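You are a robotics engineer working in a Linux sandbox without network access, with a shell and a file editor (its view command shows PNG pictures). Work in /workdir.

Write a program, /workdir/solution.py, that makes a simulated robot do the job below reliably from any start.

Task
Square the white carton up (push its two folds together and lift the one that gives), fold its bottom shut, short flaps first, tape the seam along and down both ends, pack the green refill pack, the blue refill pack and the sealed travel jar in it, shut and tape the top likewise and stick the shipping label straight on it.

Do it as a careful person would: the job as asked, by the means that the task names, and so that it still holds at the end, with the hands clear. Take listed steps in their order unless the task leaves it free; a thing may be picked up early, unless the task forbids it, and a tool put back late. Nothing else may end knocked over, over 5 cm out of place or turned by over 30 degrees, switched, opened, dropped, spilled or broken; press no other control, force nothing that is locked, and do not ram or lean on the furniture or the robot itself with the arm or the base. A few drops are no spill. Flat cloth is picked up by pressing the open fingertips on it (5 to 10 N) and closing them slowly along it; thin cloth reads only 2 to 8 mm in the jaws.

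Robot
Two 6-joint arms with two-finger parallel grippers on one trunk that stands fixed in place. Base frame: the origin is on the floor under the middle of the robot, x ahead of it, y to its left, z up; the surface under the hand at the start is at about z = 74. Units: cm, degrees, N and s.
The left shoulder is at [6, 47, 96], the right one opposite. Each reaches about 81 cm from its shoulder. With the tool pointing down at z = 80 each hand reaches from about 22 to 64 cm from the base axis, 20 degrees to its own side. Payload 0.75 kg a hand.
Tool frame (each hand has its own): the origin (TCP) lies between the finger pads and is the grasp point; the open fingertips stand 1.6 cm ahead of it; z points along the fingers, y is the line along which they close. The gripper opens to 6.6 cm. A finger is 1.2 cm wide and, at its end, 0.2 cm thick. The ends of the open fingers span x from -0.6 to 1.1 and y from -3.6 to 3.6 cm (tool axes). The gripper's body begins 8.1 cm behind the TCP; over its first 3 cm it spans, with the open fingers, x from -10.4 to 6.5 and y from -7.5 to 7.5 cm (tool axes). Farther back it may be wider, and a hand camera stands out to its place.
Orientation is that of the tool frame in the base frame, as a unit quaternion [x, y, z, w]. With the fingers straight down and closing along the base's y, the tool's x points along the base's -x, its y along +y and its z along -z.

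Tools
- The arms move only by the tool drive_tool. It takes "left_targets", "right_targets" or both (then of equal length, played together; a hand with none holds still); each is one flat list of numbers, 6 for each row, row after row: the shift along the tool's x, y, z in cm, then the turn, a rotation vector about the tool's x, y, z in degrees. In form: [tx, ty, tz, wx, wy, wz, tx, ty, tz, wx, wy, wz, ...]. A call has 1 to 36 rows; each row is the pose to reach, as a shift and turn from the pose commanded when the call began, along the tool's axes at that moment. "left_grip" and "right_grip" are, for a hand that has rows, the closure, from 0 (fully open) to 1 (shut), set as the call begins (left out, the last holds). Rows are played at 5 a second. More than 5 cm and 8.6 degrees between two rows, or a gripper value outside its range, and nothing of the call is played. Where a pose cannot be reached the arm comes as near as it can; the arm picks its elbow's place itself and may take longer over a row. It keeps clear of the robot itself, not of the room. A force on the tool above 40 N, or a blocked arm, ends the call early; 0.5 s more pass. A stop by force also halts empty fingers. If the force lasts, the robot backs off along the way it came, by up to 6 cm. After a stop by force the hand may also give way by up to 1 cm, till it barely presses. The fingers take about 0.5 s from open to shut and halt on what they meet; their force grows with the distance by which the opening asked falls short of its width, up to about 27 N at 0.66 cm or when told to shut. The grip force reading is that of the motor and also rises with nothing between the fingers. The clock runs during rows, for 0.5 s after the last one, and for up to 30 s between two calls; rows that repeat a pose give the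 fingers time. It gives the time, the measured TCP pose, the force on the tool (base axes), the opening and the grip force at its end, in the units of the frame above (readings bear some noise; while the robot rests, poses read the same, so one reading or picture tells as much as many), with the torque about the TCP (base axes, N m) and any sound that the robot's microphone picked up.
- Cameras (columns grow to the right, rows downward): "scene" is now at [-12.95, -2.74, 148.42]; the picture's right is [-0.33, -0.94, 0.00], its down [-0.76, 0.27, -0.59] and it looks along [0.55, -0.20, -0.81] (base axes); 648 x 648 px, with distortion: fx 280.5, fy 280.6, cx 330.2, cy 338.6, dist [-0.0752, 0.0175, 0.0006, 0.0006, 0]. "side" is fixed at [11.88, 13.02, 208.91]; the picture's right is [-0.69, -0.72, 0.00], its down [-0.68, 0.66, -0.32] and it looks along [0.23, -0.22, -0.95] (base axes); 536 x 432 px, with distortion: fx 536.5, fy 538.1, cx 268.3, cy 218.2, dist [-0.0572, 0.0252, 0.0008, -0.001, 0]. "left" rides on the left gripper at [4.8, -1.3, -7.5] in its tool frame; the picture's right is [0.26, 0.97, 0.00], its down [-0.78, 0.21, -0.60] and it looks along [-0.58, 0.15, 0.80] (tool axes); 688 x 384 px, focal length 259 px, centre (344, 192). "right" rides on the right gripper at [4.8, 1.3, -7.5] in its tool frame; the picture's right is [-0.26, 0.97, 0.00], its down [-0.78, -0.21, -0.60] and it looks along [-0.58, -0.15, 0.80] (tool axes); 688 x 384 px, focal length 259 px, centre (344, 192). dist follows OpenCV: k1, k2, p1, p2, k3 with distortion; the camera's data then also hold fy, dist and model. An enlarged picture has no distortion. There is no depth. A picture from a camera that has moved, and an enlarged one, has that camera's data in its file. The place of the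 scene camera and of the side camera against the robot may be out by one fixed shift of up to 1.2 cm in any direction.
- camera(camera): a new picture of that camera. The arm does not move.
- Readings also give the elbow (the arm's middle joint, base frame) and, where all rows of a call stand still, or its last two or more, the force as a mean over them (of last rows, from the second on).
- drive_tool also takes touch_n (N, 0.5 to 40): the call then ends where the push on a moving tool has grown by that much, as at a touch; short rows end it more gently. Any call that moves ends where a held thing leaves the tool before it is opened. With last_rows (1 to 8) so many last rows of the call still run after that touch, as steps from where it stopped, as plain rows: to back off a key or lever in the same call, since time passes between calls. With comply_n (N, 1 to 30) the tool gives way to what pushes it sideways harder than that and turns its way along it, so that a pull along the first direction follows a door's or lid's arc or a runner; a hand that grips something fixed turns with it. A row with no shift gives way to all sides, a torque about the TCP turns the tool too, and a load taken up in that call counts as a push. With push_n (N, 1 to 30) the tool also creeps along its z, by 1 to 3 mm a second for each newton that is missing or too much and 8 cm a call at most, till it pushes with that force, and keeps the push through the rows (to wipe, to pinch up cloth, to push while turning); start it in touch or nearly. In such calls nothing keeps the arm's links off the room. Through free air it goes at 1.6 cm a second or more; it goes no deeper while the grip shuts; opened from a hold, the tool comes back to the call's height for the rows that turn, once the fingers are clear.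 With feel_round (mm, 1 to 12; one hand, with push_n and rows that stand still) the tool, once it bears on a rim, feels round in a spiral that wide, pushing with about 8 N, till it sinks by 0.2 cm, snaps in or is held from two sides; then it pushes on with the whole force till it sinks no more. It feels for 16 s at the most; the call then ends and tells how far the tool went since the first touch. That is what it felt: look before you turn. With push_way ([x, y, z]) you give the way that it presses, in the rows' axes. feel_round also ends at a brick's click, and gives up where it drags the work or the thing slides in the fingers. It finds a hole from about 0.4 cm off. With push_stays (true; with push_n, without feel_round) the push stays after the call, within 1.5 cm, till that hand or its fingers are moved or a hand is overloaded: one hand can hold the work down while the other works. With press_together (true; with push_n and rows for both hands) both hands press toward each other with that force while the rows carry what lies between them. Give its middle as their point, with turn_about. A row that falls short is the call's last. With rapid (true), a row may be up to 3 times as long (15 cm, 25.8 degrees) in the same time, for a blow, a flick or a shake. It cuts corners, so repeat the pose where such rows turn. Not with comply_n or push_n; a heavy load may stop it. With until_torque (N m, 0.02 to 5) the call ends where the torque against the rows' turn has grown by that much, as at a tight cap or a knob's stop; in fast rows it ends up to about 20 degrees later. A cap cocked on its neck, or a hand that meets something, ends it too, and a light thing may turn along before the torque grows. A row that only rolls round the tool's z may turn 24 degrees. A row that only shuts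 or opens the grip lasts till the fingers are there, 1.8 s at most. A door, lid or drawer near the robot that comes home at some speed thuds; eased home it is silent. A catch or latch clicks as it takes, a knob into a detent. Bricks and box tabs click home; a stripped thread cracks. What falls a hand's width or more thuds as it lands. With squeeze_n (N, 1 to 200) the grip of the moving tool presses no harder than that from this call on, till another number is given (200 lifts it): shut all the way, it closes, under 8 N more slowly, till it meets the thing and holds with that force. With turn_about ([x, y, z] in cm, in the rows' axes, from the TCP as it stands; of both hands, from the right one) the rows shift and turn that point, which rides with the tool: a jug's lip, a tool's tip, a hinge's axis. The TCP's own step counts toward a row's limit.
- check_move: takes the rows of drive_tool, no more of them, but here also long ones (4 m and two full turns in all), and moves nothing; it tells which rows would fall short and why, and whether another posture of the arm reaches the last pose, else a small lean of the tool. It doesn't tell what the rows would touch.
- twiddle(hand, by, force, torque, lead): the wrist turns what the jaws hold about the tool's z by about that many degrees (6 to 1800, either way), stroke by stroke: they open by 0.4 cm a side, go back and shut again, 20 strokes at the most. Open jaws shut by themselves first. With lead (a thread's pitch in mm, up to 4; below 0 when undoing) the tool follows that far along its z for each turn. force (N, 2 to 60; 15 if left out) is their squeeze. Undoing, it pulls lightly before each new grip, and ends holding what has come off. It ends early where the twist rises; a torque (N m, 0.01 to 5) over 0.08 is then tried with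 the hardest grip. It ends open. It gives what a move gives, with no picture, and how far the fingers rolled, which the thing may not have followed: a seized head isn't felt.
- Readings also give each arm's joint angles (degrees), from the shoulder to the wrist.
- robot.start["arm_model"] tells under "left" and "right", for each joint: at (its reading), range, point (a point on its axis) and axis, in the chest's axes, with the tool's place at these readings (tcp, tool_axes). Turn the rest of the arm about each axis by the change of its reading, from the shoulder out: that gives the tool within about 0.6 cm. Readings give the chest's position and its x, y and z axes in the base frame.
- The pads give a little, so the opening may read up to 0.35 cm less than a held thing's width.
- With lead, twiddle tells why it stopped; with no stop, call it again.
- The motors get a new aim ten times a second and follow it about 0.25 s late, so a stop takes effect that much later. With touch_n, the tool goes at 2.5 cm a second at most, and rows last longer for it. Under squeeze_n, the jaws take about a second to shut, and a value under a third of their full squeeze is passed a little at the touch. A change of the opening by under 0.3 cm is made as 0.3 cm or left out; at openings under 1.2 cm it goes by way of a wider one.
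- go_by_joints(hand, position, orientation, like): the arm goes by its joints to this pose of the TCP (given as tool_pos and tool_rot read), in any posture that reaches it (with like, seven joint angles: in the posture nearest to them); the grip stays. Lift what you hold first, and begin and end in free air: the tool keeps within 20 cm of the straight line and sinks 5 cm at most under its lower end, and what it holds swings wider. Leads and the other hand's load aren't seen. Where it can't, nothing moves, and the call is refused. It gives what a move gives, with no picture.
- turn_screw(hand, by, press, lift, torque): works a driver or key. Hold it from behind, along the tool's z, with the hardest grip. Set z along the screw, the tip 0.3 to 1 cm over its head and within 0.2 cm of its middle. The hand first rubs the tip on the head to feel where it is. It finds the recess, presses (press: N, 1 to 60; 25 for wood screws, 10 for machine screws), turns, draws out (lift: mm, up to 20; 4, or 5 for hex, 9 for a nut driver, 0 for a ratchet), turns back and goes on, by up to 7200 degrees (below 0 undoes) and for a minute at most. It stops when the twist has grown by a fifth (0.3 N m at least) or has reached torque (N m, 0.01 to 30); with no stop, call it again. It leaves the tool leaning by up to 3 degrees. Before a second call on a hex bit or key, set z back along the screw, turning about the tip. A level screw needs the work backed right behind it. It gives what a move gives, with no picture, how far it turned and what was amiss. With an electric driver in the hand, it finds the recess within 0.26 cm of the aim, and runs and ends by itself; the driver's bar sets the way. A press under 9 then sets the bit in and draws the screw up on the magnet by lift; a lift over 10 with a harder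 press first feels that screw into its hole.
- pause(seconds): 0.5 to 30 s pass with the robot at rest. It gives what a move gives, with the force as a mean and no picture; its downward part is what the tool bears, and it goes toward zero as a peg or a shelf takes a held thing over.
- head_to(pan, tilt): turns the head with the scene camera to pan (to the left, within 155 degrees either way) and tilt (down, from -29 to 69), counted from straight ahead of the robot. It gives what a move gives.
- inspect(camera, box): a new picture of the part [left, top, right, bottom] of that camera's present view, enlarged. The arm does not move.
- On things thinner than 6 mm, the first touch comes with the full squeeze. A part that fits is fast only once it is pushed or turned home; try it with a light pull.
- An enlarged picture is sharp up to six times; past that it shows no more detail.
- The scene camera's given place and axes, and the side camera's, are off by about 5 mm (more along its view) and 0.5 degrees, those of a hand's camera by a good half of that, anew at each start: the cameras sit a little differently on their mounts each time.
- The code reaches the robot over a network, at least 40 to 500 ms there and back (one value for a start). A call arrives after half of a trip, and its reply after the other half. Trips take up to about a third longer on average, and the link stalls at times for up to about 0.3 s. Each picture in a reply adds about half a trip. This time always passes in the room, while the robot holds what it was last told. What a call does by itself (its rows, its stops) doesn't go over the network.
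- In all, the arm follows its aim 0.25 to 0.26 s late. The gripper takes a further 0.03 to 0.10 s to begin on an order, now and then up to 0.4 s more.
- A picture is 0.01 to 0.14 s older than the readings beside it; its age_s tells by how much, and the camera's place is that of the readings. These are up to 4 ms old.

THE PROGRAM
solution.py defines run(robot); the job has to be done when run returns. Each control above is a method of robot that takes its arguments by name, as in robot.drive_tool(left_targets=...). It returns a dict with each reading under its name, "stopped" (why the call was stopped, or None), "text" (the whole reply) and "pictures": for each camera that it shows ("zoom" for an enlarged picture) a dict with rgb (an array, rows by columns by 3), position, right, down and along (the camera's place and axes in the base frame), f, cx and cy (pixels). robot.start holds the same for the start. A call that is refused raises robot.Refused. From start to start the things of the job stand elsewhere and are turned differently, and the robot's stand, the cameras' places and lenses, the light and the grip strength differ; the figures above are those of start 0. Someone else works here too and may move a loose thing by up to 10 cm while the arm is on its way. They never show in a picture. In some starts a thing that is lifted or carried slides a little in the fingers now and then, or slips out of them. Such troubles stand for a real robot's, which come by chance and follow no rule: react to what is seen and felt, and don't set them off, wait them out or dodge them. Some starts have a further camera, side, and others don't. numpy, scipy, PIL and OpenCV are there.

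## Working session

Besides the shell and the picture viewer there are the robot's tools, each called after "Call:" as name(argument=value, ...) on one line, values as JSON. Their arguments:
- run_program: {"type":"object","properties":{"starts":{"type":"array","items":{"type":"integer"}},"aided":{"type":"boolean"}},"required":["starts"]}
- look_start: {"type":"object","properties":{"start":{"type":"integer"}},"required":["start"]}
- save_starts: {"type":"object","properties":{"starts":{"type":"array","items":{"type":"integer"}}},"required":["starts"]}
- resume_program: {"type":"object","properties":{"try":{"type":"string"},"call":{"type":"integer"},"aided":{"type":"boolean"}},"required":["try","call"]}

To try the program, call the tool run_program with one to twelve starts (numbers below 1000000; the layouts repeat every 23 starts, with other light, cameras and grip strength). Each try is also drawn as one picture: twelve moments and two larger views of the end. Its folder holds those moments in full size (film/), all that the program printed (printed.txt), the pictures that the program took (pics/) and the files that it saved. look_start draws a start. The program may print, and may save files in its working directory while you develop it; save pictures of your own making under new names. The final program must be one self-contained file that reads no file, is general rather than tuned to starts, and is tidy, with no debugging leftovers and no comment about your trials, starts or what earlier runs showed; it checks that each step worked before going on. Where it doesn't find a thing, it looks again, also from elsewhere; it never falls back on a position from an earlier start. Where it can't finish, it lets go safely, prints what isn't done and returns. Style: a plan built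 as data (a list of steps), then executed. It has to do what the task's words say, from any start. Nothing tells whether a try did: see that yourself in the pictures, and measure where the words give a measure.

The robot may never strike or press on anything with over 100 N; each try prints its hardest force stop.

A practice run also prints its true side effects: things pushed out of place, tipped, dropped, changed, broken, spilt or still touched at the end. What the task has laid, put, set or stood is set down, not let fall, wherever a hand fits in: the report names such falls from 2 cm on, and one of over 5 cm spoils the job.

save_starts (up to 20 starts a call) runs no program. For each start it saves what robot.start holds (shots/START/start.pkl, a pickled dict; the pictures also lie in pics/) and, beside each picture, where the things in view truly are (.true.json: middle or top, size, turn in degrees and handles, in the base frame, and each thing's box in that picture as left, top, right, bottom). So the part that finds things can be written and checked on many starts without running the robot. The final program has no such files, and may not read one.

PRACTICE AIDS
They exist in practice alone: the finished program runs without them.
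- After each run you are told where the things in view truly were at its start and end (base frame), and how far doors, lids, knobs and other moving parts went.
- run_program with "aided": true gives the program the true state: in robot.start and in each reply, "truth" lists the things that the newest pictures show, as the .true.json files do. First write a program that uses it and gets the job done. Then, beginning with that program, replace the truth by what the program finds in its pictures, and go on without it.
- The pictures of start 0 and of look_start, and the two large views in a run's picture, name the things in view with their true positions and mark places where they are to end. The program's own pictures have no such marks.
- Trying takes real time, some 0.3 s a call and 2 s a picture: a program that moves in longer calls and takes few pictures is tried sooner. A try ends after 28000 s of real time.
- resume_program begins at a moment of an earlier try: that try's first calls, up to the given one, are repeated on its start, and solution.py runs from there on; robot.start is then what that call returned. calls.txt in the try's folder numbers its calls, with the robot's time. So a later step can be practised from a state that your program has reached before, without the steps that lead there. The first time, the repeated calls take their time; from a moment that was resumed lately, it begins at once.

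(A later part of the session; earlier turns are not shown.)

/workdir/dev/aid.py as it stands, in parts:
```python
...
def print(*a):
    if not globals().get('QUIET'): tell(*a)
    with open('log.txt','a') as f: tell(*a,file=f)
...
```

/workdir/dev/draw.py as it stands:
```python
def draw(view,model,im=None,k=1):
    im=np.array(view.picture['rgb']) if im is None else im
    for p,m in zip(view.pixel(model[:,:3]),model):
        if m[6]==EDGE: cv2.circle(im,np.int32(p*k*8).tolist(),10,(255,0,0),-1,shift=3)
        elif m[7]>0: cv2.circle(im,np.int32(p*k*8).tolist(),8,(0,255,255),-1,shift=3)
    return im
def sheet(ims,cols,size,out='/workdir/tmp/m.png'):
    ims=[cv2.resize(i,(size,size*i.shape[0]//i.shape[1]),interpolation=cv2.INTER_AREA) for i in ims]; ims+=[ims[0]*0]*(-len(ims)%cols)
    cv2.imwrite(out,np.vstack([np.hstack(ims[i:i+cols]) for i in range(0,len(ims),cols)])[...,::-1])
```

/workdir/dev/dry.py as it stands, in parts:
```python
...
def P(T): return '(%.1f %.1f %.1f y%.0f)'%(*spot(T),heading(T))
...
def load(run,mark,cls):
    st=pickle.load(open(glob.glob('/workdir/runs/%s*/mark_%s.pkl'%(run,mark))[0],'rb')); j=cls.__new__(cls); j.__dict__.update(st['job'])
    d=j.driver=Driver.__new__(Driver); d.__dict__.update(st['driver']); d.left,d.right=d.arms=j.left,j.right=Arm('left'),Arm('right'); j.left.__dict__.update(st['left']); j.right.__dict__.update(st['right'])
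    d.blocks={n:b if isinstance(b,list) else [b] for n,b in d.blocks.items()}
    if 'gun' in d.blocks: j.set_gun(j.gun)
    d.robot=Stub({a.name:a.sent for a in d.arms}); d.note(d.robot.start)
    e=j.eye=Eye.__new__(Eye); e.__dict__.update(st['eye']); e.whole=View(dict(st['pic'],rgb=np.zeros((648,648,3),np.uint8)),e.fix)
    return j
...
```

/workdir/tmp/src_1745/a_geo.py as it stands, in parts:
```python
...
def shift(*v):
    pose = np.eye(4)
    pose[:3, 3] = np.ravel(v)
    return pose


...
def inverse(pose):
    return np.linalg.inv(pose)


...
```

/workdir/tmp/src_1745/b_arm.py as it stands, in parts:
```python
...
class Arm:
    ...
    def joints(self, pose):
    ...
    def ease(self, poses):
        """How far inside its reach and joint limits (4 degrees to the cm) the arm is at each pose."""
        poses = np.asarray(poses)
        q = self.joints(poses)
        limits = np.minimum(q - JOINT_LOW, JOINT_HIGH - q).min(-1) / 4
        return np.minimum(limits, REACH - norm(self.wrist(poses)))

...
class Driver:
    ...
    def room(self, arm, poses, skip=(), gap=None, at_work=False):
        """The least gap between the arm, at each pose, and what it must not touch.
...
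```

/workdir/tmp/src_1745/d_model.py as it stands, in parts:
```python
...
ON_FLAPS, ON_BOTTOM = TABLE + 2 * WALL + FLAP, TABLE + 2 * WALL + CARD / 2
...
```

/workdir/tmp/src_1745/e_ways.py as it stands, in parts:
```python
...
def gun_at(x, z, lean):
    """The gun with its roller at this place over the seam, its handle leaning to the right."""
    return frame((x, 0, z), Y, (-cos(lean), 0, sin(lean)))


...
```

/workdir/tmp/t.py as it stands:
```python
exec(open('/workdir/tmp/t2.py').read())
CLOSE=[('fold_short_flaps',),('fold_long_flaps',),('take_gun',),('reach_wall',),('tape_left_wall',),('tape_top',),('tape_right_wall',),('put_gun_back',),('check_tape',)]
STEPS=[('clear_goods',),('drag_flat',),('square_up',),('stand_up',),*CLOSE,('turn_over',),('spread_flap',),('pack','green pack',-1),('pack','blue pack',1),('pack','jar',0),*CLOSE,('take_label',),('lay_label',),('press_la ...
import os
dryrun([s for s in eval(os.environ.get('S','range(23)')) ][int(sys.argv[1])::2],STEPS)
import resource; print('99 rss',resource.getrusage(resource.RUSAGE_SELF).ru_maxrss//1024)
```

View /workdir/tmp/m.png

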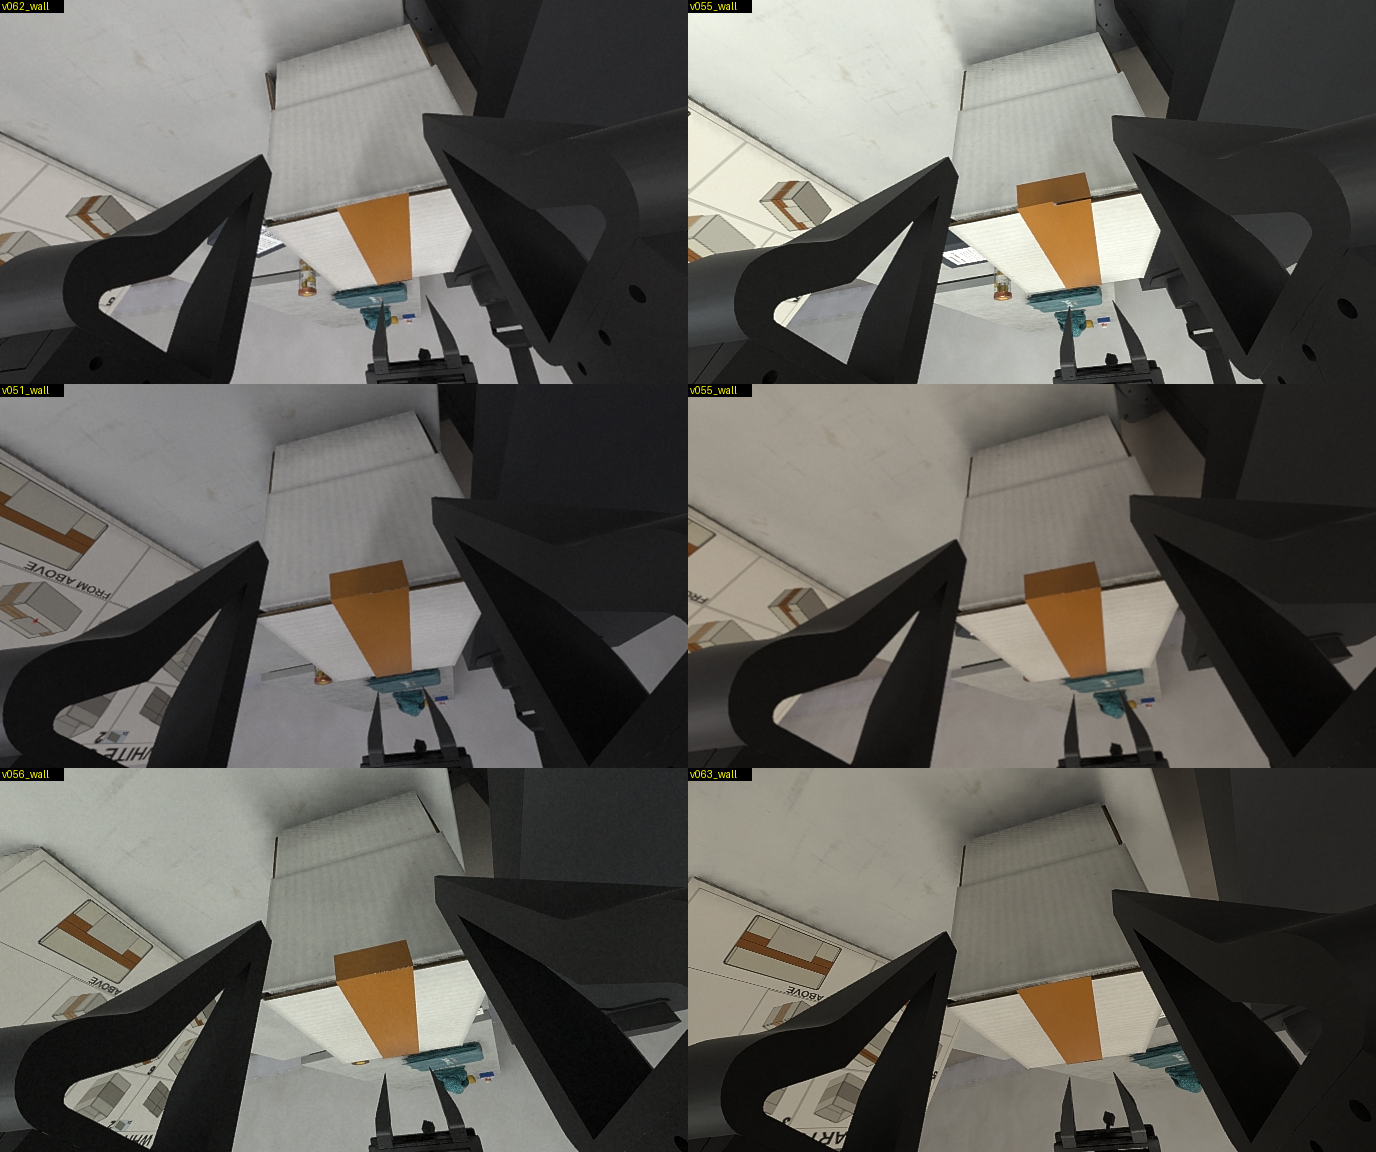

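```bash
cd /workdir; for s in 1081 1082 1085; do echo == $s; sed -n '/#11 /,/#12 /p' runs/138_start$s/log.txt | cut -c1-230; done; cat src/b_arm.py
```

```text
== 1081
#11 tape_top done: call 299 t=669 cpu 18 margin 0.7 rss 362
   v55 held q 0.86 err [ 0.2  1.1 -0.7] grip [-24.3   3.7  -0.3] pitch 25 off -0.9 0.2 | roller [14.  -0.9  0.4] lean 43 tilt 3.9 yaw 1.8
   v56 held q 0.86 err [ 0.4  1.1 -0.4] grip [-24.4   3.8  -0.3] pitch 25 off -1.8 0.2 | roller [14.  -1.2  0. ] lean 65 tilt 1.1 yaw -0.3
   v57 held q 0.88 err [ 0.5  1.  -0.5] grip [-24.4   3.8  -0.3] pitch 25 off -0.4 0.2 | roller [ 8.4 -1.3  0.7] lean 69 tilt 0.2 yaw -0.7
   [317 drive_tool]  ['heard: rip']
   [318 drive_tool]  ['heard: rip']
   [319 drive_tool]  ['heard: rip']
   [320 drive_tool]  ['heard: rip']
   [321 drive_tool]  ['heard: rip']
   [325 drive_tool]  ['heard: snap']
   [326 drive_tool]  ['heard: rip']
   [327 drive_tool]  ['heard: snap']
#12 tape_right_wall done: call 329 t=741 cpu 4 margin 0.7 rss 362
== 1082
#11 tape_top done: call 289 t=635 cpu 9 margin 0.8 rss 362
   v47 held q 0.86 err [-0.1  0.3  0.1] grip [-23.9   3.8  -0.2] pitch 18 off 2.6 1.0 | roller [12.2 -0.1  1.2] lean 47 tilt -0.0 yaw 0.0
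   v48 held q 0.87 err [ 0.   0.5 -0.2] grip [-24.    3.7  -0.2] pitch 18 off -1.5 -0.2 | roller [14.8 -0.2 -1.9] lean 63 tilt -1.1 yaw 0.5
   v49 held q 0.87 err [ 0.3  0.8 -0.5] grip [-24.    3.7  -0.2] pitch 18 off -1.1 -0.7 | roller [13.8 -0.6  0.2] lean 67 tilt -0.0 yaw -1.1
   v50 held q 0.87 err [ 0.   0.6 -0.3] grip [-23.9   3.7  -0.2] pitch 17 off -2.0 -1.0 | roller [13.3  0.1  0.2] lean 67 tilt 1.0 yaw 1.8
   [314 drive_tool]  ['heard: rip, snap']
#12 tape_right_wall done: call 319 t=700 cpu 5 margin 0.8 rss 362
== 1085
#11 tape_top done: call 263 t=549 cpu 10 margin 1.2 rss 365
   v43 held q 0.82 err [0.1 0.2 0.3] grip [-23.2   3.7  -0.5] pitch 17 off 3.2 2.2 | roller [12.   0.3  1.2] lean 47 tilt 0.1 yaw -0.2
   v44 held q 0.83 err [0.1 0.3 0.1] grip [-23.2   3.7  -0.5] pitch 16 off -1.5 -0.0 | roller [14.9  0.  -2.3] lean 62 tilt -1.1 yaw 0.8
   v45 held q 0.85 err [ 0.3  0.3 -0.1] grip [-23.3   3.8  -0.4] pitch 16 off -0.9 0.2 | roller [13.8 -0.1 -0.1] lean 67 tilt -0.0 yaw 0.4
   [279 drive_tool]  ['heard: rip']
   v46 held q 0.84 err [ 0.8  0.8 -0.5] grip [-23.2   3.7  -0.4] pitch 15 off -6.4 -0.7 | roller [13.4 -1.  -2.7] lean 61 tilt 0.0 yaw 2.3
   [290 drive_tool]  ['heard: snap']
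#12 tape_right_wall done: call 295 t=613 cpu 5 margin 1.2 rss 365
# ---------------------------------------------------------------- arms

UPPER, BEND, FORE, HAND = 30.594, 11.31, 30.0, 19.97
JOINT_LOW = vec(-175, -104, 2, -175, 8, -175)
JOINT_HIGH = vec(175, 70, 178, 175, 126, 175)
REACH = 59.0
FLANGE = frame(HAND * X, X, Y)
TIP, OPEN = vec(0.35, 0, 1.6), 6.6
PLATFORM = (shift(-15, 0, 78), vec(30, 70, 5.3))
BODY = [PLATFORM, (shift(-15, 0, 115), vec(6, 6, 40))] + [(shift(6, y, 88), vec(6.5, 6.5, 10)) for y in (-47, 47)]
FINGER_BALLS = [(0.3, 0.2, 1.0, 0.6), (0, 0.5, -1.2, 1.3), (0, 1.0, -4.6, 2.6)]
BODY_BALLS = [(0, y, -8.9, 2.6) for y in (-5.5, -2, 2, 5.5)] + [
    (-0.4, 0, -12, 3), (-5, 0, -12.5, 1.8), (-8.2, 0, -12.4, 3.1), (0, 0, -16, 3.6), (0, 0, -20, 4)]


def tool(tip, z, y):
    """The pose with the middle of the fingertips at `tip`, pointing along z, closing along y."""
    return frame(tip, z, y) @ shift(-TIP)


def slanted(tip, swing, dip):
    """The hand pointing along y, swung toward x and dipped; its jaws are level, its big camera below."""
    return shift(tip) @ spin(Z, -swing) @ spin(X, -dip) @ tool(0 * Z, Y, X)


def rolled(way, angle):
    """The same way with the hand rolled about its fingertips."""
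    return np.asarray(way) @ spin(Z, angle, TIP)


def either(way, swings=(0,)):
    """A way with both rolls of the hand, and swung about the upright through the fingertips."""
    ways = [[spin(Z, swing, carry(pose, TIP)) @ pose for pose in way] for swing in swings]
    return np.array([rolled(way, roll) for way in ways for roll in (0, 180)])


class Arm:
    """One arm, always in the posture with the elbow up and the wrist bent forward."""

    def __init__(self, name):
        self.name = name
        self.side = 1 if name == 'left' else -1
        self.shoulder = vec(6, 47 * self.side, 96)
        self.zero = np.zeros(9)            # errors of the joint readings, then of the mount
        self.sag = np.zeros(6)             # by how much the joints stay off their command
        self.load = np.zeros((0, 4))       # balls around what the hand carries, in tool axes
        self.read = self.sent = None       # measured and commanded pose, as the motors have them
        self.gap, self.force, self.adrift = OPEN, 0 * Z, False

    def chain(self, q):
        """The elbow's place and the tool's pose at these joint angles."""
        q = np.moveaxis(q, -1, 0)
        elbow = shift(self.shoulder) @ spin(Z, q[0]) @ spin(Y, q[1] + BEND) @ shift(UPPER * Z)
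        wrist = elbow @ spin(Y, q[2] - BEND - 90) @ shift(FORE * X)
        return spot(elbow), wrist @ spin(X, q[3]) @ spin(Y, q[4]) @ spin(X, q[5]) @ FLANGE

    def wrist(self, pose):
        return spot(pose) - HAND * pose[..., :3, 2] - self.shoulder

    def joints(self, pose):
        pose = np.asarray(pose)
        x, y, z = np.moveaxis(self.wrist(pose), -1, 0)
        fold = (x * x + y * y + z * z - UPPER ** 2 - FORE ** 2) / (2 * UPPER * FORE)
        fold = np.degrees(np.arccos(np.clip(fold, -1, 1)))
        lift = atan(np.hypot(x, y), z) - atan(FORE * sin(fold), UPPER + FORE * cos(fold))
        m = spin(Y, 90 - lift - fold) @ spin(Z, -atan(y, x)) @ pose @ inverse(FLANGE)
        return np.stack([atan(y, x), lift - BEND, fold + BEND, atan(m[..., 1, 0], -m[..., 2, 0]),
                         np.degrees(np.arccos(np.clip(m[..., 0, 0], -1, 1))),
                         atan(m[..., 0, 1], m[..., 0, 2])], -1)

    def true(self, read, zero=None):
        zero = self.zero if zero is None else zero
        return shift(zero[6:]) @ self.chain(self.joints(read) + zero[:6])[1]

    def to_send(self, pose):
        return self.chain(self.joints(shift(-self.zero[6:]) @ pose) - self.zero[:6] - self.sag)[1]

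    @property
    def pose(self):
        return self.true(self.read)

    @property
    def aim(self):
        return self.true(self.sent, self.zero + np.r_[self.sag, 0, 0, 0])

    @property
    def lag(self):
        """The shift that makes up for how far the hand trails its command."""
        return shift(spot(self.aim) - spot(self.pose))

    def pushing(self, way, force):
        """The options of a move that keeps pushing this way."""
        return dict(push_n=force, push_way=(unit(way) @ self.aim[:3, :3]).tolist())

    def ease(self, poses):
        """How far inside its reach and joint limits (4 degrees to the cm) the arm is at each pose."""
        poses = np.asarray(poses)
        q = self.joints(poses)
        limits = np.minimum(q - JOINT_LOW, JOINT_HIGH - q).min(-1) / 4
        return np.minimum(limits, REACH - norm(self.wrist(poses)))

    def passes(self, a, b):
        """Whether the arm can go straight from one pose to the other."""
        poses = np.array([between(a, b, share) for share in np.linspace(0, 1, 12)])
        return self.ease(poses).min() > 0 and np.abs(np.diff(self.joints(poses), axis=0)).max() < 40

    def balls(self, poses, gap=None, loaded=True):
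        """Balls around the fingers, the hand, its load and the forearm."""
        poses = np.asarray(poses)
        gap = self.gap if gap is None else gap
        own = np.array([(x, s * (y + gap / 2), z, r) for x, y, z, r in FINGER_BALLS for s in (-1, 1)]
                       + BODY_BALLS + [(5.1, -1.3 * self.side, -7.6, 1.6)] + list(self.load) * loaded)
        hand = carry(poses, own[:, :3])
        wrist = (self.wrist(poses) + self.shoulder)[..., None, :]
        elbow = self.chain(self.joints(poses))[0][..., None, :]
        places = np.concatenate([hand, wrist + (elbow - wrist) * np.linspace(0.2, 1, 5)[:, None]], -2)
        radii = np.broadcast_to(np.r_[own[:, 3], [4.0] * 5][:, None], places.shape[:-1] + (1,))
        return np.concatenate([places, radii], -1)


def ball_gap(these, those):
    """The least gap between two sets of balls."""
    apart = norm(these[..., :, None, :3] - those[..., None, :, :3])
    return (apart - these[..., :, None, 3] - those[..., None, :, 3]).min((-1, -2))


class Driver:
    """Moves the two arms along lines, and through free air around the things on the table."""

    def __init__(self, robot):
        self.robot = robot
        self.left, self.right = self.arms = Arm('left'), Arm('right')
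        self.blocks = {}                   # name -> boxes that the arms keep clear of
        self.heard = ''
        self.note(robot.start)
        for arm in self.arms:
            arm.sent, arm.adrift = arm.read, True

    def other(self, arm):
        return self.right if arm is self.left else self.left

    def note(self, reply):
        self.reply = reply
        self.heard += ' '.join(line for line in reply.get('text', '').split('\n') if 'heard' in line)
        for arm in self.arms:
            arm.read = shift(reply[arm.name + '_tool_pos'])
            arm.read[:3, :3] = Rotation.from_quat(reply[arm.name + '_tool_rot']).as_matrix()
            arm.gap = reply[arm.name + '_width']
            arm.force = np.array(reply[arm.name + '_contact_force'])

    def play(self, paths, gaps=None, **options):
        """Play rows of poses, {arm: poses}; tells whether they all ran."""
        count = max(map(len, paths.values()))
        for arm, path in paths.items():
            if arm.ease(path).min() < -1.2:
                raise Trouble(f'the {arm.name} arm cannot reach far enough')
        paths = {arm: arm.to_send(np.array(list(path) + [path[-1]] * (count - len(path))))
                 for arm, path in paths.items()}
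        for arm, gap in (gaps or {}).items():
            options[arm.name + '_grip'] = float(np.clip(1 - gap / OPEN, 0, 1))
        for first in range(0, count, 36):
            for arm, path in paths.items():
                rows = inverse(arm.sent) @ path[first:first + 36]
                options[arm.name + '_targets'] = np.hstack([spot(rows), turn_of(rows)]).ravel().tolist()
            self.note(self.robot.drive_tool(**options))
            short = bool(self.reply['stopped']) or 'out of reach' in self.reply['text']
            for arm, path in paths.items():
                arm.sent = arm.chain(arm.joints(arm.read) - arm.sag)[1] if short else path[first:first + 36][-1]
                if 'push_n' in options and not short:
                    way = arm.sent[:3, :3] @ options.get('push_way', Z)
                    crept = shift(way * (0.4 - spot(arm.lag) @ way))
                    arm.sent, paths[arm] = crept @ arm.sent, crept @ path
                arm.adrift |= short or 'push_n' in options
            if short:
                return False
        return True

    def lines(self, ways, gaps=None, step=2.0, turn=6.0, rest=1, **options):
        """Move in straight lines through the poses of {arm: poses}, both arms in step."""
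        ways = {arm: [arm.aim] + list(np.reshape(way, (-1, 4, 4))) for arm, way in ways.items()}
        paths = {arm: [] for arm in ways}
        for i in range(1, min(map(len, ways.values()))):
            count = 1 + int(max(strides(way[i - 1], way[i], step, turn) for way in ways.values()))
            for arm, way in ways.items():
                paths[arm] += [between(way[i - 1], way[i], (k + 1) / count) for k in range(count)]
        return self.play({arm: path + path[-1:] * rest for arm, path in paths.items()}, gaps, **options)

    def line(self, arm, way, gap=None, **options):
        return self.lines({arm: way}, None if gap is None else {arm: gap}, **options)

    def nudge(self, arm, move, **options):
        return self.line(arm, shift(move) @ arm.aim, **options)

    def grip(self, arm, gap, squeeze=200):
        self.line(arm, arm.aim, gap, rest=3 if squeeze == 200 else 6, squeeze_n=squeeze)
        return arm.gap

    def settle(self, arm, goal, within=0.2, axes=(1, 1, 1), **options):
        """Take up the sag and the lag of the soft joints."""
        for _ in range(3):
            miss = (spot(goal) - spot(arm.pose)) * axes
            if norm(miss) < within or norm(miss) > 4.5:
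                break
            self.nudge(arm, miss, **options)

    def boxes(self, skip):
        return [box for name, boxes in self.blocks.items() if name not in skip for box in boxes]

    def room(self, arm, poses, skip=(), gap=None, at_work=False):
        """The least gap between the arm, at each pose, and what it must not touch.

        At work the fingers may touch the table, the hand may come close to it, and the other arm is left out.
        """
        balls = arm.balls(poses, gap)
        gaps = [box_gap(box, balls).min(-1) - 1.5 for box in BODY]
        gaps += [box_gap(box, balls).min(-1) for box in self.boxes(skip)]
        gaps.append(((balls[..., 2] - balls[..., 3])[..., 6 * at_work:].min(-1) - TABLE) * (40 if at_work else 1))
        if not at_work:
            gaps.append(ball_gap(balls, self.other(arm).balls(self.other(arm).pose)) - 1)
        return np.min(gaps, 0)

    def merit(self, arm, ways, skip=(), gap=OPEN):
        """The margin that the arm has all along each way of key poses."""
        ways = np.asarray(ways)
        merit = arm.ease(ways).min(-1)
        if ways.shape[-3] > 1:
            merit = np.where(np.abs(np.diff(arm.joints(ways), axis=-2)).max((-1, -2)) > 150, -20.0, merit)
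        hopeful = np.argwhere(merit > -3)
        for part in np.array_split(hopeful, 1 + len(hopeful) // 500):
            part = tuple(part.T)
            merit[part] = np.minimum(merit[part], self.room(arm, ways[part], skip, gap, True).min(-1))
        return merit

    def choose(self, arm, ways, skip=(), gap=OPEN):
        """The best of several ways to do one thing; of nearly equal ones, the first."""
        merit = np.minimum(self.merit(arm, ways, skip, gap), 4)
        return np.asarray(ways)[np.argmax(merit > merit.max() - 0.5)]

    def route(self, arm, goal, gap, upright, margin, count):
        """Poses that lead clear of everything to the goal: the shortest way through a road map, or None."""
        rng = np.random.default_rng(0)
        ends = np.array([arm.aim, goal])
        near = np.minimum(self.room(arm, ends, gap=gap) - 0.3, margin)
        slope, limits = margin / 6, np.minimum(arm.ease(ends).min() - 0.2, -1)

        def leg(a, b):
            share = np.linspace(0, 1, 3 + int(np.abs(q[a] - q[b]).max() / 2.5))
            if upright:
                return np.array([between(nodes[a], nodes[b], s) for s in share])
            return arm.chain(q[a] + np.outer(share, q[b] - q[a]))[1]

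        def free(poses):
            needs = [n + slope * (norm(spot(poses) - spot(end)) + norm(turn_of(inverse(end) @ poses)) / 8)
                     for n, end in zip(near, ends)]
            return (self.room(arm, poses, gap=gap) >= np.minimum(np.minimum(*needs), margin)) & (arm.ease(poses) > limits)

        nodes = list(ends) + [shift(0, 0, up) @ end @ shift(0, 0, -back) for end in ends
                              for up in (0, 5, 10, 16, 24) for back in (0, 6, 12) if up or back]
        nodes += [shift(rng.normal((-3, 4 * arm.side, 12), 9)) @ between(*ends, rng.random())
                  for _ in range(count)]
        nodes += [shift(rng.normal((0, 0, 1), 1) * reach) @ end @ screw(0 * Z, rng.normal(0, 0.3 if upright else 3, 3) * reach)
                  for end in ends for reach in np.linspace(1, 12, count // 3)]
        nodes = np.array(nodes)
        nodes = nodes[free(nodes) | (np.arange(len(nodes)) < 2)]
        q = arm.joints(nodes)
        cost = 2 + norm(spot(nodes)[:, None] - spot(nodes)) + 0.15 * norm(q[:, None] - q)
        legs = {}
        for _ in range(4 * count):
            before = dijkstra(cost, indices=0, return_predecessors=True)[1]
            if before[1] < 0:
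                break
            way = [1]
            while way[0]:
                way.insert(0, before[way[0]])
            for a, b in zip(way, way[1:]):
                if (a, b) not in legs:
                    legs[a, b] = poses = leg(a, b)
                    if not free(poses).all() or np.abs(np.diff(arm.joints(poses), axis=0)).max() > 40:
                        cost[a, b] = cost[b, a] = 0
                        break
            else:
                return np.concatenate([legs[pair] for pair in zip(way, way[1:])])
        return None

    def travel(self, arm, goal, gap=None, upright=False, step=4.0, turn=7.5):
        """Go through free air; `upright` keeps a load from being tipped on the way."""
        if arm.ease(goal) < -1:
            raise Trouble(f'the {arm.name} arm cannot reach far enough')
        for margin, count in (2.5, 90), (1.3, 150), (0.4, 240):
            poses = self.route(arm, goal, max(arm.gap, gap or 0), upright, margin, count)
            if poses is not None:
                break
        else:
            raise Trouble(f'no free way for the {arm.name} arm')
        length = np.r_[0, np.cumsum([strides(a, b, step, turn) + 1e-6 for a, b in zip(poses, poses[1:])])]
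        marks = np.interp(np.linspace(0, length[-1], 2 + int(length[-1]))[1:], length, np.arange(len(poses)))
        path = [between(poses[int(m)], poses[min(int(m) + 1, len(poses) - 1)], m % 1) for m in marks]
        if not self.play({arm: path + path[-1:]}, None if gap is None else {arm: gap}):
            raise Trouble(f'the {arm.name} arm was stopped on its way')
        if arm.adrift:
            self.note(self.robot.go_by_joints(
                hand=arm.name, position=spot(arm.sent).tolist(), like=self.reply[arm.name + '_joint angles'],
                orientation=Rotation.from_matrix(arm.sent[:3, :3]).as_quat().tolist()))
            arm.adrift = False

    def park(self, arm, gap=None):
        self.travel(arm, frame((22, 52 if arm is self.left else -70, 108), -Z, Y), gap)
```

```bash
cd /workdir; sed -n '289,319p' runs/138_start1082/calls.txt | cut -c1-200; for r in runs/13[0-2]*; do echo == $r; sed -n '/#11 /,/#12 /p' $r/log.txt | grep 'heard' | sed 's/drive_tool//; s/heard: //' | tr -d '\n' | tr -s ' '; echo; done; for r in runs/138*; do echo == $r; sed -n '/#11 /,/#12 /p' $r/log.txt | cut -c1-170 | sed 's/drive_tool//; s/heard: //; s/grip.*|//' ; done
```

```text
289 636.4 s inspect
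290 644.6 s drive_tool
291 645.7 s go_by_joints
292 646.8 s drive_tool
293 650.2 s drive_tool
294 653.0 s drive_tool
295 655.0 s drive_tool
296 657.1 s drive_tool
297 657.3 s inspect
298 661.8 s drive_tool
299 663.7 s drive_tool
300 665.0 s drive_tool
301 665.2 s inspect
302 667.7 s drive_tool
303 669.0 s drive_tool
304 669.2 s inspect
305 671.8 s drive_tool
306 673.1 s drive_tool
307 674.4 s drive_tool
308 676.9 s drive_tool
309 677.1 s inspect
310 679.9 s drive_tool
311 681.6 s drive_tool
312 683.6 s drive_tool
313 685.5 s drive_tool
314 687.8 s drive_tool
315 690.0 s drive_tool
316 692.7 s drive_tool
317 694.4 s drive_tool
318 698.8 s drive_tool
319 699.7 s go_by_joints
== runs/130_start1001

== runs/130_start1002

== runs/130_start1008

== runs/130_start1012

== runs/130_start1014

== runs/130_start1022

== runs/131_start1035

== runs/131_start1036

== runs/131_start1038

== runs/131_start1039

== runs/131_start1040

== runs/131_start1041

== runs/131_start1042

== runs/131_start1044

== runs/131_start1046

== runs/131_start1048

== runs/131_start1055

== runs/131_start1056

== runs/132_start1058

== runs/132_start1059

== runs/132_start1060
 [264 ] ['rip'] [266 ] ['rip'] [268 ] ['rip'] [272 ] ['snap']
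== runs/132_start1061

== runs/132_start1062

== runs/132_start1063
 [252 ] ['rip'] [257 ] ['rip'] [263 ] ['rip'] [266 ] ['rip'] [267 ] ['rip'] [268 ] ['rip'] [271 ] ['snap']
== runs/132_start1064

== runs/132_start1065
 [281 ] ['rip'] [284 ] ['rip'] [286 ] ['rip'] [287 ] ['rip'] [290 ] ['snap']
== runs/132_start1066

== runs/132_start1067
 [274 ] ['rip'] [279 ] ['rip'] [284 ] ['rip'] [293 ] ['snap']
== runs/138_start1081
#11 tape_top done: call 299 t=669 cpu 18 margin 0.7 rss 362
   v55 held q 0.86 err [ 0.2  1.1 -0.7]  roller [14.  -0.9  0.4] lean 43 tilt 3.9 yaw 1.8
   v56 held q 0.86 err [ 0.4  1.1 -0.4]  roller [14.  -1.2  0. ] lean 65 tilt 1.1 yaw -0.3
   v57 held q 0.88 err [ 0.5  1.  -0.5]  roller [ 8.4 -1.3  0.7] lean 69 tilt 0.2 yaw -0.7
   [317 ]  ['rip']
   [318 ]  ['rip']
   [319 ]  ['rip']
   [320 ]  ['rip']
   [321 ]  ['rip']
   [325 ]  ['snap']
   [326 ]  ['rip']
   [327 ]  ['snap']
#12 tape_right_wall done: call 329 t=741 cpu 4 margin 0.7 rss 362
== runs/138_start1082
#11 tape_top done: call 289 t=635 cpu 9 margin 0.8 rss 362
   v47 held q 0.86 err [-0.1  0.3  0.1]  roller [12.2 -0.1  1.2] lean 47 tilt -0.0 yaw 0.0
   v48 held q 0.87 err [ 0.   0.5 -0.2]  roller [14.8 -0.2 -1.9] lean 63 tilt -1.1 yaw 0.5
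   v49 held q 0.87 err [ 0.3  0.8 -0.5]  roller [13.8 -0.6  0.2] lean 67 tilt -0.0 yaw -1.1
   v50 held q 0.87 err [ 0.   0.6 -0.3]  roller [13.3  0.1  0.2] lean 67 tilt 1.0 yaw 1.8
   [314 ]  ['rip, snap']
#12 tape_right_wall done: call 319 t=700 cpu 5 margin 0.8 rss 362
== runs/138_start1085
#11 tape_top done: call 263 t=549 cpu 10 margin 1.2 rss 365
   v43 held q 0.82 err [0.1 0.2 0.3]  roller [12.   0.3  1.2] lean 47 tilt 0.1 yaw -0.2
   v44 held q 0.83 err [0.1 0.3 0.1]  roller [14.9  0.  -2.3] lean 62 tilt -1.1 yaw 0.8
   v45 held q 0.85 err [ 0.3  0.3 -0.1]  roller [13.8 -0.1 -0.1] lean 67 tilt -0.0 yaw 0.4
   [279 ]  ['rip']
   v46 held q 0.84 err [ 0.8  0.8 -0.5]  roller [13.4 -1.  -2.7] lean 61 tilt 0.0 yaw 2.3
   [290 ]  ['snap']
#12 tape_right_wall done: call 295 t=613 cpu 5 margin 1.2 rss 365
== runs/138_start1087
#11 tape_top done: call 281 t=692 cpu 9 margin 0.9 rss 364
   [282 ]  ['rip']
   v47 held q 0.86 err [ 0.4 -0.  -0.3]  roller [12.1  0.4  1.1] lean 47 tilt 2.9 yaw -0.4
   [290 ]  ['rip']
   v48 held q 0.87 err [ 0.2 -0.4 -0.3]  roller [14.  -0.1 -0.8] lean 64 tilt -0.0 yaw -0.9
   v49 held q 0.88 err [ 0.4 -0.1 -0.4]  roller [14.   0.3 -0.1] lean 66 tilt 1.0 yaw -0.5
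   [297 ]  ['rip']
   v50 held q 0.87 err [ 0.3 -0.2 -0.4]  roller [13.4 -1.2 -2.3] lean 62 tilt -0.0 yaw 0.4
   [307 ]  ['snap']
#12 tape_right_wall done: call 312 t=766 cpu 5 margin 0.9 rss 364
== runs/138_start1088
#11 tape_top done: call 269 t=604 cpu 10 margin 1.2 rss 363
   [275 ]  ['rip']
   v46 held q 0.87 err [ 0.2  0.6 -0.2]  roller [12.2 -0.2  1.1] lean 46 tilt 1.0 yaw 0.2
   [278 ]  ['rip']
   v47 held q 0.88 err [ 0.2  0.6 -0.2]  roller [14.3 -0.7 -1.2] lean 64 tilt -0.0 yaw -1.0
   v48 held q 0.89 err [ 0.2  0.6 -0.3]  roller [14.2 -0.8 -0.7] lean 65 tilt -0.1 yaw -1.0
   v49 held q 0.88 err [ 0.3  0.5 -0.3]  roller [14.3 -0.6 -0.7] lean 64 tilt -0.1 yaw -0.4
   [289 ]  ['rip']
   v50 held q 0.89 err [ 0.1  0.6 -0.2]  roller [14.3 -0.8 -0.8] lean 64 tilt 0.1 yaw -1.0
   v51 held q 0.89 err [-0.1  0.2 -0. ]  roller [ 7.7 -0.8  0.9] lean 69 tilt -0.1 yaw 0.2
   [298 ]  ['snap']
#12 tape_right_wall done: call 308 t=688 cpu 7 margin 1.2 rss 363
== runs/138_start1089
== runs/138_start1093
#11 tape_top done: call 293 t=579 cpu 20 margin 1.3 rss 364
   [294 ]  ['rip']
   v55 held q 0.84 err [ 0.4  0.5 -0.3]  roller [13.3  0.   1.1] lean 45 tilt 2.1 yaw -1.8
   [302 ]  ['rip']
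   v56 held q 0.86 err [-0.2 -0.   0.1]  roller [13.7 -0.6  0.3] lean 69 tilt 0.1 yaw -0.3
   v57 held q 0.88 err [ 0.4  0.5 -0.5]  roller [13.7 -0.7  0.4] lean 70 tilt 0.9 yaw -0.5
   v58 held q 0.89 err [ 0.6  0.5 -0.7]  roller [ 9.3 -1.3  1. ] lean 72 tilt -1.0 yaw -1.4
   [317 ]  ['snap']
#12 tape_right_wall done: call 326 t=648 cpu 5 margin 1.3 rss 364
== runs/138_start1095
== runs/138_start1096
#11 tape_top done: call 277 t=707 cpu 16 margin 1.3 rss 359
   v49 held q 0.85 err [ 0.7  0.8 -0.5]  roller [13.4 -0.1  0.6] lean 43 tilt 1.9 yaw -0.3
   v50 held q 0.86 err [ 0.6  0.9 -0.6]  roller [13.6 -0.8  0.1] lean 67 tilt 0.1 yaw -1.2
   [293 ]  ['rip, rip']
   v51 held q 0.88 err [ 0.4  0.7 -0.6]  roller [ 8.  -0.6  1. ] lean 70 tilt 0.1 yaw -1.2
   [295 ]  ['rip']
   [296 ]  ['rip']
   [297 ]  ['rip']
   [298 ]  ['rip']
   [304 ]  ['snap']
#12 tape_right_wall done: call 307 t=788 cpu 4 margin 1.3 rss 359
== runs/138_start1097sed: can't read runs/131_start1039/log.txt: No such file or directory
```

```bash
cd /workdir; ls tmp/src_1610; grep -n -A32 'def tape_right_wall' tmp/src_1610/f_job.py
```

```text
a_geo.py
b_arm.py
c_eye.py
d_fit.py
d_model.py
e_sight.py
e_ways.py
f_job.py
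459:    def tape_right_wall(self):
460-        """Roll down the wall against the left hand, and tip the blade onto the tape."""
461-        driver, left, right = self.driver, self.left, self.right
462-        self.see_taped((3, 3, 10))
463-        stop = driver.choose(left, self.top @ LEFT_STOP, ['carton'])
464-        driver.travel(left, stop[0], OPEN)
465-        driver.settle(left, stop[0], 0.3)
466-        driver.line(left, left.lag @ stop[1:], step=0.8)
467-        self.press(left, 12, 0.5 * X)
468-        self.set_hold(self.unloaded)
469-        self.trim *= Y
470-        self.lead_gun([(12.7, 1.7, 45)], Y)
471-        self.see_roller()
472-        self.lead_gun([(14, 0.5, 60), (14, -0.8, 68)], X + Y + Z)
473-        self.see_roller()
474-        self.lead_gun([(13.3, -0.8, 68), (11.8, -0.8, 68)], Y + Z)
475-        driver.line(right, right.aim, rest=8, **right.pushing(-self.top[:3, 0], 8))
476-        self.see_roller()
477-        for z, lean in (-1, 64), (-2.5, 62), (-4, 60), (-5.5, 58), (-5.5, 52), (-5.5, 47), (-5.5, 42), (-5.5, 37):
478-            self.trim[0] = spot(inverse(self.top) @ right.aim @ self.hold)[0] - 13
479-            driver.heard = ''
480-            self.lead_gun([(13, z, lean)], Y + Z, step=0.5, rest=2, **right.pushing(-self.top[:3, 0], 8))
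481-            if 'snap' in driver.heard and lean < 55:
482-                break
483-        self.say((z, lean))
484-        self.trim *= Y + Z
485-        self.lead_gun([(16, -5.5, 45), (20, -2, 35)], Y)
486-        driver.line(left, [shift(-1.5 * self.top[:3, 0] + 3 * Z) @ left.aim, stop[0]])
487-        driver.park(left)
488-
489-    def put_gun_back(self):
490-        """Set its nose on the table and lay it down, while it turns in the jaws."""
491-        driver, arm = self.driver, self.right
```

```bash
cd /workdir; cat dev/dry.py | head -100; cat dry.sh; cat res.sh
```

```text
import glob,pickle,sys,time,traceback
src=''.join(open(f).read() for f in sorted(glob.glob('/workdir/src/[a-f]*.py'))); exec(compile(src,'/workdir/tmp/all.py','exec')); open('/workdir/tmp/all.py','w').write(src)
exec(open('/workdir/dev/draw.py').read())
np.set_printoptions(precision=1,suppress=True,linewidth=170)
def P(T): return '(%.1f %.1f %.1f y%.0f)'%(*spot(T),heading(T))
class Stub:
    def __init__(s,poses):
        s.p=dict(poses); s.w={'left':6.6,'right':6.6}; s.t=0; s.hold={'left':0,'right':0}; s.start=s.reply(); s.n=0
    def reply(s):
        r=dict(stopped=None,text='',time=s.t)
        for h,p in s.p.items():
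            r[h+'_tool_pos']=spot(p); r[h+'_tool_rot']=Rotation.from_matrix(p[:3,:3]).as_quat(); r[h+'_width']=s.w[h]; r[h+'_contact_force']=[0,0,0]; r[h+'_joint angles']=[0]*7
        return r
    def drive_tool(s,**k):
        s.n+=1
        for h in s.p:
            if h+'_targets' in k:
                rows=np.reshape(k[h+'_targets'],(-1,6)); T=[np.eye(4)]+[screw(r[:3],r[3:]) for r in rows]
                assert len(rows)<=36
                assert max(strides(a,b,5,8.6) for a,b in zip(T,T[1:]))<=1,'row too long'
                s.p[h]=s.p[h]@T[-1]; n=len(rows)
            if h+'_grip' in k: s.w[h]=max(6.6*(1-k[h+'_grip']),s.hold[h])
        s.t+=n*.2+.7; return s.reply()
    def go_by_joints(s,**k): return s.reply()
    def pause(s,**k): return s.reply()
def load(run,mark,cls):
    st=pickle.load(open(glob.glob('/workdir/runs/%s*/mark_%s.pkl'%(run,mark))[0],'rb')); j=cls.__new__(cls); j.__dict__.update(st['job'])
    d=j.driver=Driver.__new__(Driver); d.__dict__.update(st['driver']); d.left,d.right=d.arms=j.left,j.right=Arm('left'),Arm('right'); j.left.__dict__.update(st['left']); j.right.__dict__.update(st['right'])
    d.blocks={n:b if isinstance(b,list) else [b] for n,b in d.blocks.items()}
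    if 'gun' in d.blocks: j.set_gun(j.gun)
    d.robot=Stub({a.name:a.sent for a in d.arms}); d.note(d.robot.start)
    e=j.eye=Eye.__new__(Eye); e.__dict__.update(st['eye']); e.whole=View(dict(st['pic'],rgb=np.zeros((648,648,3),np.uint8)),e.fix)
    return j
class Dry(Job):
    def see_item(j,*a): return False
    def see_item_from(j,*a): return True
    def see_gun(j,*a): return False
    def see_gun_from(j,*a): return True
    def shot(j,*a): pass
    def say(j,*a): pass
    def peek(j,*a): pass
    def see_packed(j,name,place): return place
    def see_held_gun(j,*a): pass
    def grip_gun(j):
        j.driver.robot.hold['right']=2.2; Job.grip_gun(j)
    def see_lying(j,spread=None,give=0):
        j.set_lying(j.flat,j.shear); return False
    def see_standing(j,*a,**k): j.set_standing(j.top); return False
    def see_taped(j,*a,**k): j.flaps=np.full(4,90.); j.set_standing(j.top); return False
    def see_label(j): return False
    def see_carried(j,a): j.quality=1; return a
    def see_seam(j): return spot(inverse(j.top)@j.right.pose@j.hold)[0]+(9 if not len(j.right.load) else 0) if len(j.right.load) else 12
    def see_wall_tape(j,a): return 5
    def see_held_label(j,l): j.quality=1; return l
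    def features(j,*a,**k): return None
    def locate(j,f,m,p,s): return p,0
    def find(j,n,m,p,*a): return p
    def say_label(j,*a): pass
    def note_(j,*a): pass
    def open_folds(j,h):
        Job.open_folds(j,h); j.shear=max(j.shear,25); j.set_lying(j.flat,j.shear)
    def see_roller(j):
        r=Job.see_roller(j); return r
    def take(j,arm,name,grasp):
        j.driver.robot.hold[arm.name]=2*GOODS[name][1]-.15
        try: return Job.take(j,arm,name,grasp)
        finally: j.driver.robot.hold[arm.name]=0
    def stand_up(j):
        j.driver.robot.hold['right']=.3; Job.stand_up(j); j.driver.robot.hold['right']=0
sys.path.insert(0,'/workdir/dev'); import lay
def fresh(s,cls):
    T=lay.truth(s); st=pickle.load(open('/workdir/shots/%d/start.pkl'%s,'rb')); j=cls.__new__(cls)
    d=j.driver=Driver(Stub({'left':frame((22,52,108),-Z,Y),'right':frame((22,-70,108),-Z,Y)})); j.left,j.right=d.arms; j.goods={}; j.shear=2; j.flaps=np.zeros(4)
    for a in d.arms: a.adrift=False
    e=j.eye=Eye.__new__(Eye); e.fix=np.zeros(6); e.whole=View(st['pictures']['scene'],e.fix); e.look=lambda *a:e.whole; Sight.see_table(j); j.side_edge=[43,42,46,43,47,43,40,50,50,40,50,49,49,33,56,39,50,44,54,40,39,38,51][s]
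    for n,t in zip(('green pack','blue pack'),[t for n,t in T.items() if n.startswith('refill')]): j.set_item(n,level(*t['centre'],t['yaw']))
    j.set_item('jar',level(*T['sealed travel jar']['centre'],0)); t=T['shipping label']; j.set_label(level(*t['centre'],wrap(t['yaw']+90,180)))
    if 'white carton' not in T: t=T['white carton back wall'] if 'white carton back wall' in T else None; y=T['white carton inside']['yaw']; T['white carton']=dict(centre=vec(*T['white carton inside']['top'])+5.5*vec(cos(y+90),sin(y+90),0),yaw=y)
    t=T['white carton']; j.set_lying(level(*t['centre'][:2],74,t['yaw']),2)
    if 'blue tape gun' in T: t=T['blue tape gun']; j.gun=level(*t['handles'][0][:2],74+GUN_HEIGHT,t['yaw'])@shift(23.15,-3.8,0)
    else: j.gun=level(64,-64,76.9,0)
    j.set_gun(j.gun)
    far=carry(j.flat,[(-END,14,0),(26,14,0)]); d.blocks['leaflet']=[(shift(max(min(far[:,0].max()+1,62),j.edge+38)+15,far[:,1].mean(),87),vec(15,26,14))]
    return j
def dryrun(starts,steps,cls=Dry):
    for s in starts:
        j=fresh(s,cls); out='%2d e%.0f'%(s,j.edge); t0=time.time()
        for name,*a in steps:
            j.margin=None
            try: getattr(j,name)(*a)
            except Trouble as e:
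                tb=traceback.extract_tb(e.__traceback__); out+=' !!%s%s: %s %s'%(name,a,e,[f.lineno for f in tb[1:]]); pickle.dump({k:v for k,v in j.__dict__.items() if k not in('eye',)},open('/workdir/tmp/fail%d.pkl'%s,'wb')); break
            if j.margin is not None: out+=' %s m%.1f'%(name[:5],j.margin)
        print(out,'t%.0f cpu%.0f'%(j.driver.robot.t,time.time()-t0),flush=True)
_route=Driver.route
def route_(d,arm,goal,gap,upright,*a):
    d.last=(arm,goal,gap,upright); return _route(d,arm,goal,gap,upright,*a)
Driver.route=route_
def fail(s):
    j=Dry.__new__(Dry); j.__dict__.update(pickle.load(open('/workdir/tmp/fail%d.pkl'%s,'rb'))); return j
#!/bin/bash
export OMP_NUM_THREADS=1 OPENBLAS_NUM_THREADS=1; python3 ${1:-tmp/t.py} 0 > tmp/o0 2>&1 & python3 ${1:-tmp/t.py} 1 > tmp/o1 2>&1; wait
if grep -q Traceback tmp/o0 tmp/o1; then grep -A30 Traceback tmp/o0 tmp/o1 -h | grep -v '\^\^' | tail -12 | cut -c1-200; fi; cat tmp/o0 tmp/o1 | grep '^ \?[0-9]' | sort -n | cut -c1-${2:-200}
#!/bin/bash
# res.sh run mark [offset]: embed a saved state
python3 - "$1" "$2" "${3:-0}" <<'P'
import sys,base64,pickle,glob
f=glob.glob('/workdir/runs/%s*/mark_%s.pkl'%(sys.argv[1],sys.argv[2]))[0]; d=pickle.load(open(f,'rb')); d['n']+=int(sys.argv[3])
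open('/workdir/solution.py','a').write('\nRESUME=%r\n'%base64.b64encode(pickle.dumps(d)).decode()); print(f.split('/')[-2],'call',d['n'])
P
```

```bash
cd /workdir; cat > tmp/t3.py <<'E'
exec(open('dev/dry.py').read())
for s in (1081,1082,1085,1087,1088,1093,1096):
    j=load('138_start%d'%s,11,Dry); a=j.right
    for dz in (0,ON_BOTTOM-ON_FLAPS):
        out=''
        for lean in (68,78,85,92,100):
            w=np.array([shift(0,0,dz)@j.top@gun_at(12.6,z,lean)@j.hold.__matmul__(np.eye(4))[0:0].sum()*0 if 0 else shift(0,0,dz)@j.top@gun_at(12.6,z,lean)@inverse(j.hold) for z in (0,-6)])
            out+=' | %d e%.1f r%.1f'%(lean,a.ease(w).min(),j.driver.room(a,w,['carton','gun'],2.2).min())
        print(s,P(j.top),out)
    print(a.joints(j.top@gun_at(12.6,-3,85)@inverse(j.hold)))
E
python3 tmp/t3.py
```

```text
1081 (31.8 -12.7 93.7 y-91)  | 68 e8.2 r8.3 | 78 e7.5 r6.6 | 85 e7.1 r6.5 | 92 e6.9 r5.4 | 100 e6.5 r1.3
1081 (31.8 -12.7 93.7 y-91)  | 68 e7.3 r4.9 | 78 e8.1 r4.9 | 85 e8.7 r3.6 | 92 e7.4 r0.7 | 100 e4.1 r-2.5
[-52.4   3.8 142.5  63.1  94.2 -63.8]
1082 (32.2 -13.3 93.7 y-89)  | 68 e7.8 r10.6 | 78 e7.1 r9.4 | 85 e6.6 r9.4 | 92 e6.3 r8.4 | 100 e5.8 r4.7
1082 (32.2 -13.3 93.7 y-89)  | 68 e9.4 r4.9 | 78 e9.1 r4.9 | 85 e8.5 r4.9 | 92 e7.1 r1.8 | 100 e4.0 r-2.7
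[-46.7   9.7 134.   61.3  96.4 -60.8]
1085 (29.4 -13.2 93.7 y-91)  | 68 e7.0 r7.0 | 78 e6.5 r5.4 | 85 e6.3 r5.3 | 92 e6.2 r5.3 | 100 e6.1 r1.6
1085 (29.4 -13.2 93.7 y-91)  | 68 e7.5 r4.9 | 78 e8.3 r4.9 | 85 e8.7 r3.7 | 92 e7.3 r1.1 | 100 e4.0 r-2.7
[-52.    5.  141.7  57.   96.7 -63.7]
1087 (32.2 -13.1 93.7 y-92)  | 68 e6.9 r10.1 | 78 e6.3 r8.5 | 85 e6.0 r8.4 | 92 e5.8 r8.1 | 100 e5.4 r4.5
1087 (32.2 -13.1 93.7 y-92)  | 68 e9.2 r4.9 | 78 e8.6 r4.9 | 85 e8.1 r4.9 | 92 e7.0 r1.7 | 100 e3.9 r-2.9
[-48.    9.8 133.7  57.5  98.4 -60.1]
1088 (30.6 -13.4 93.7 y-94)  | 68 e5.8 r7.8 | 78 e5.5 r5.6 | 85 e5.4 r5.5 | 92 e5.4 r5.7 | 100 e5.4 r2.4
1088 (30.6 -13.4 93.7 y-94)  | 68 e8.4 r4.9 | 78 e8.1 r4.9 | 85 e7.9 r4.7 | 92 e7.2 r1.8 | 100 e3.9 r-2.9
[-52.8   7.3 137.   52.6 100.2 -63.3]
1093 (29.4 -13.7 93.7 y-94)  | 68 e4.4 r8.0 | 78 e4.2 r5.8 | 85 e4.3 r5.8 | 92 e4.4 r6.1 | 100 e4.4 r4.4
1093 (29.4 -13.7 93.7 y-94)  | 68 e7.2 r4.9 | 78 e7.0 r4.9 | 85 e6.9 r4.9 | 92 e6.8 r1.8 | 100 e3.9 r-2.8
[-50.4   9.9 133.   46.5 104.5 -64.2]
1096 (28.9 -13.6 93.7 y-88)  | 68 e5.1 r10.1 | 78 e4.8 r8.7 | 85 e4.7 r8.9 | 92 e4.6 r9.1 | 100 e4.3 r4.6
1096 (28.9 -13.6 93.7 y-88)  | 68 e7.7 r4.9 | 78 e7.3 r4.9 | 85 e7.0 r4.9 | 92 e6.6 r1.9 | 100 e3.8 r-2.8
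[-46.5  12.5 128.1  50.8 103.6 -62.6]
```

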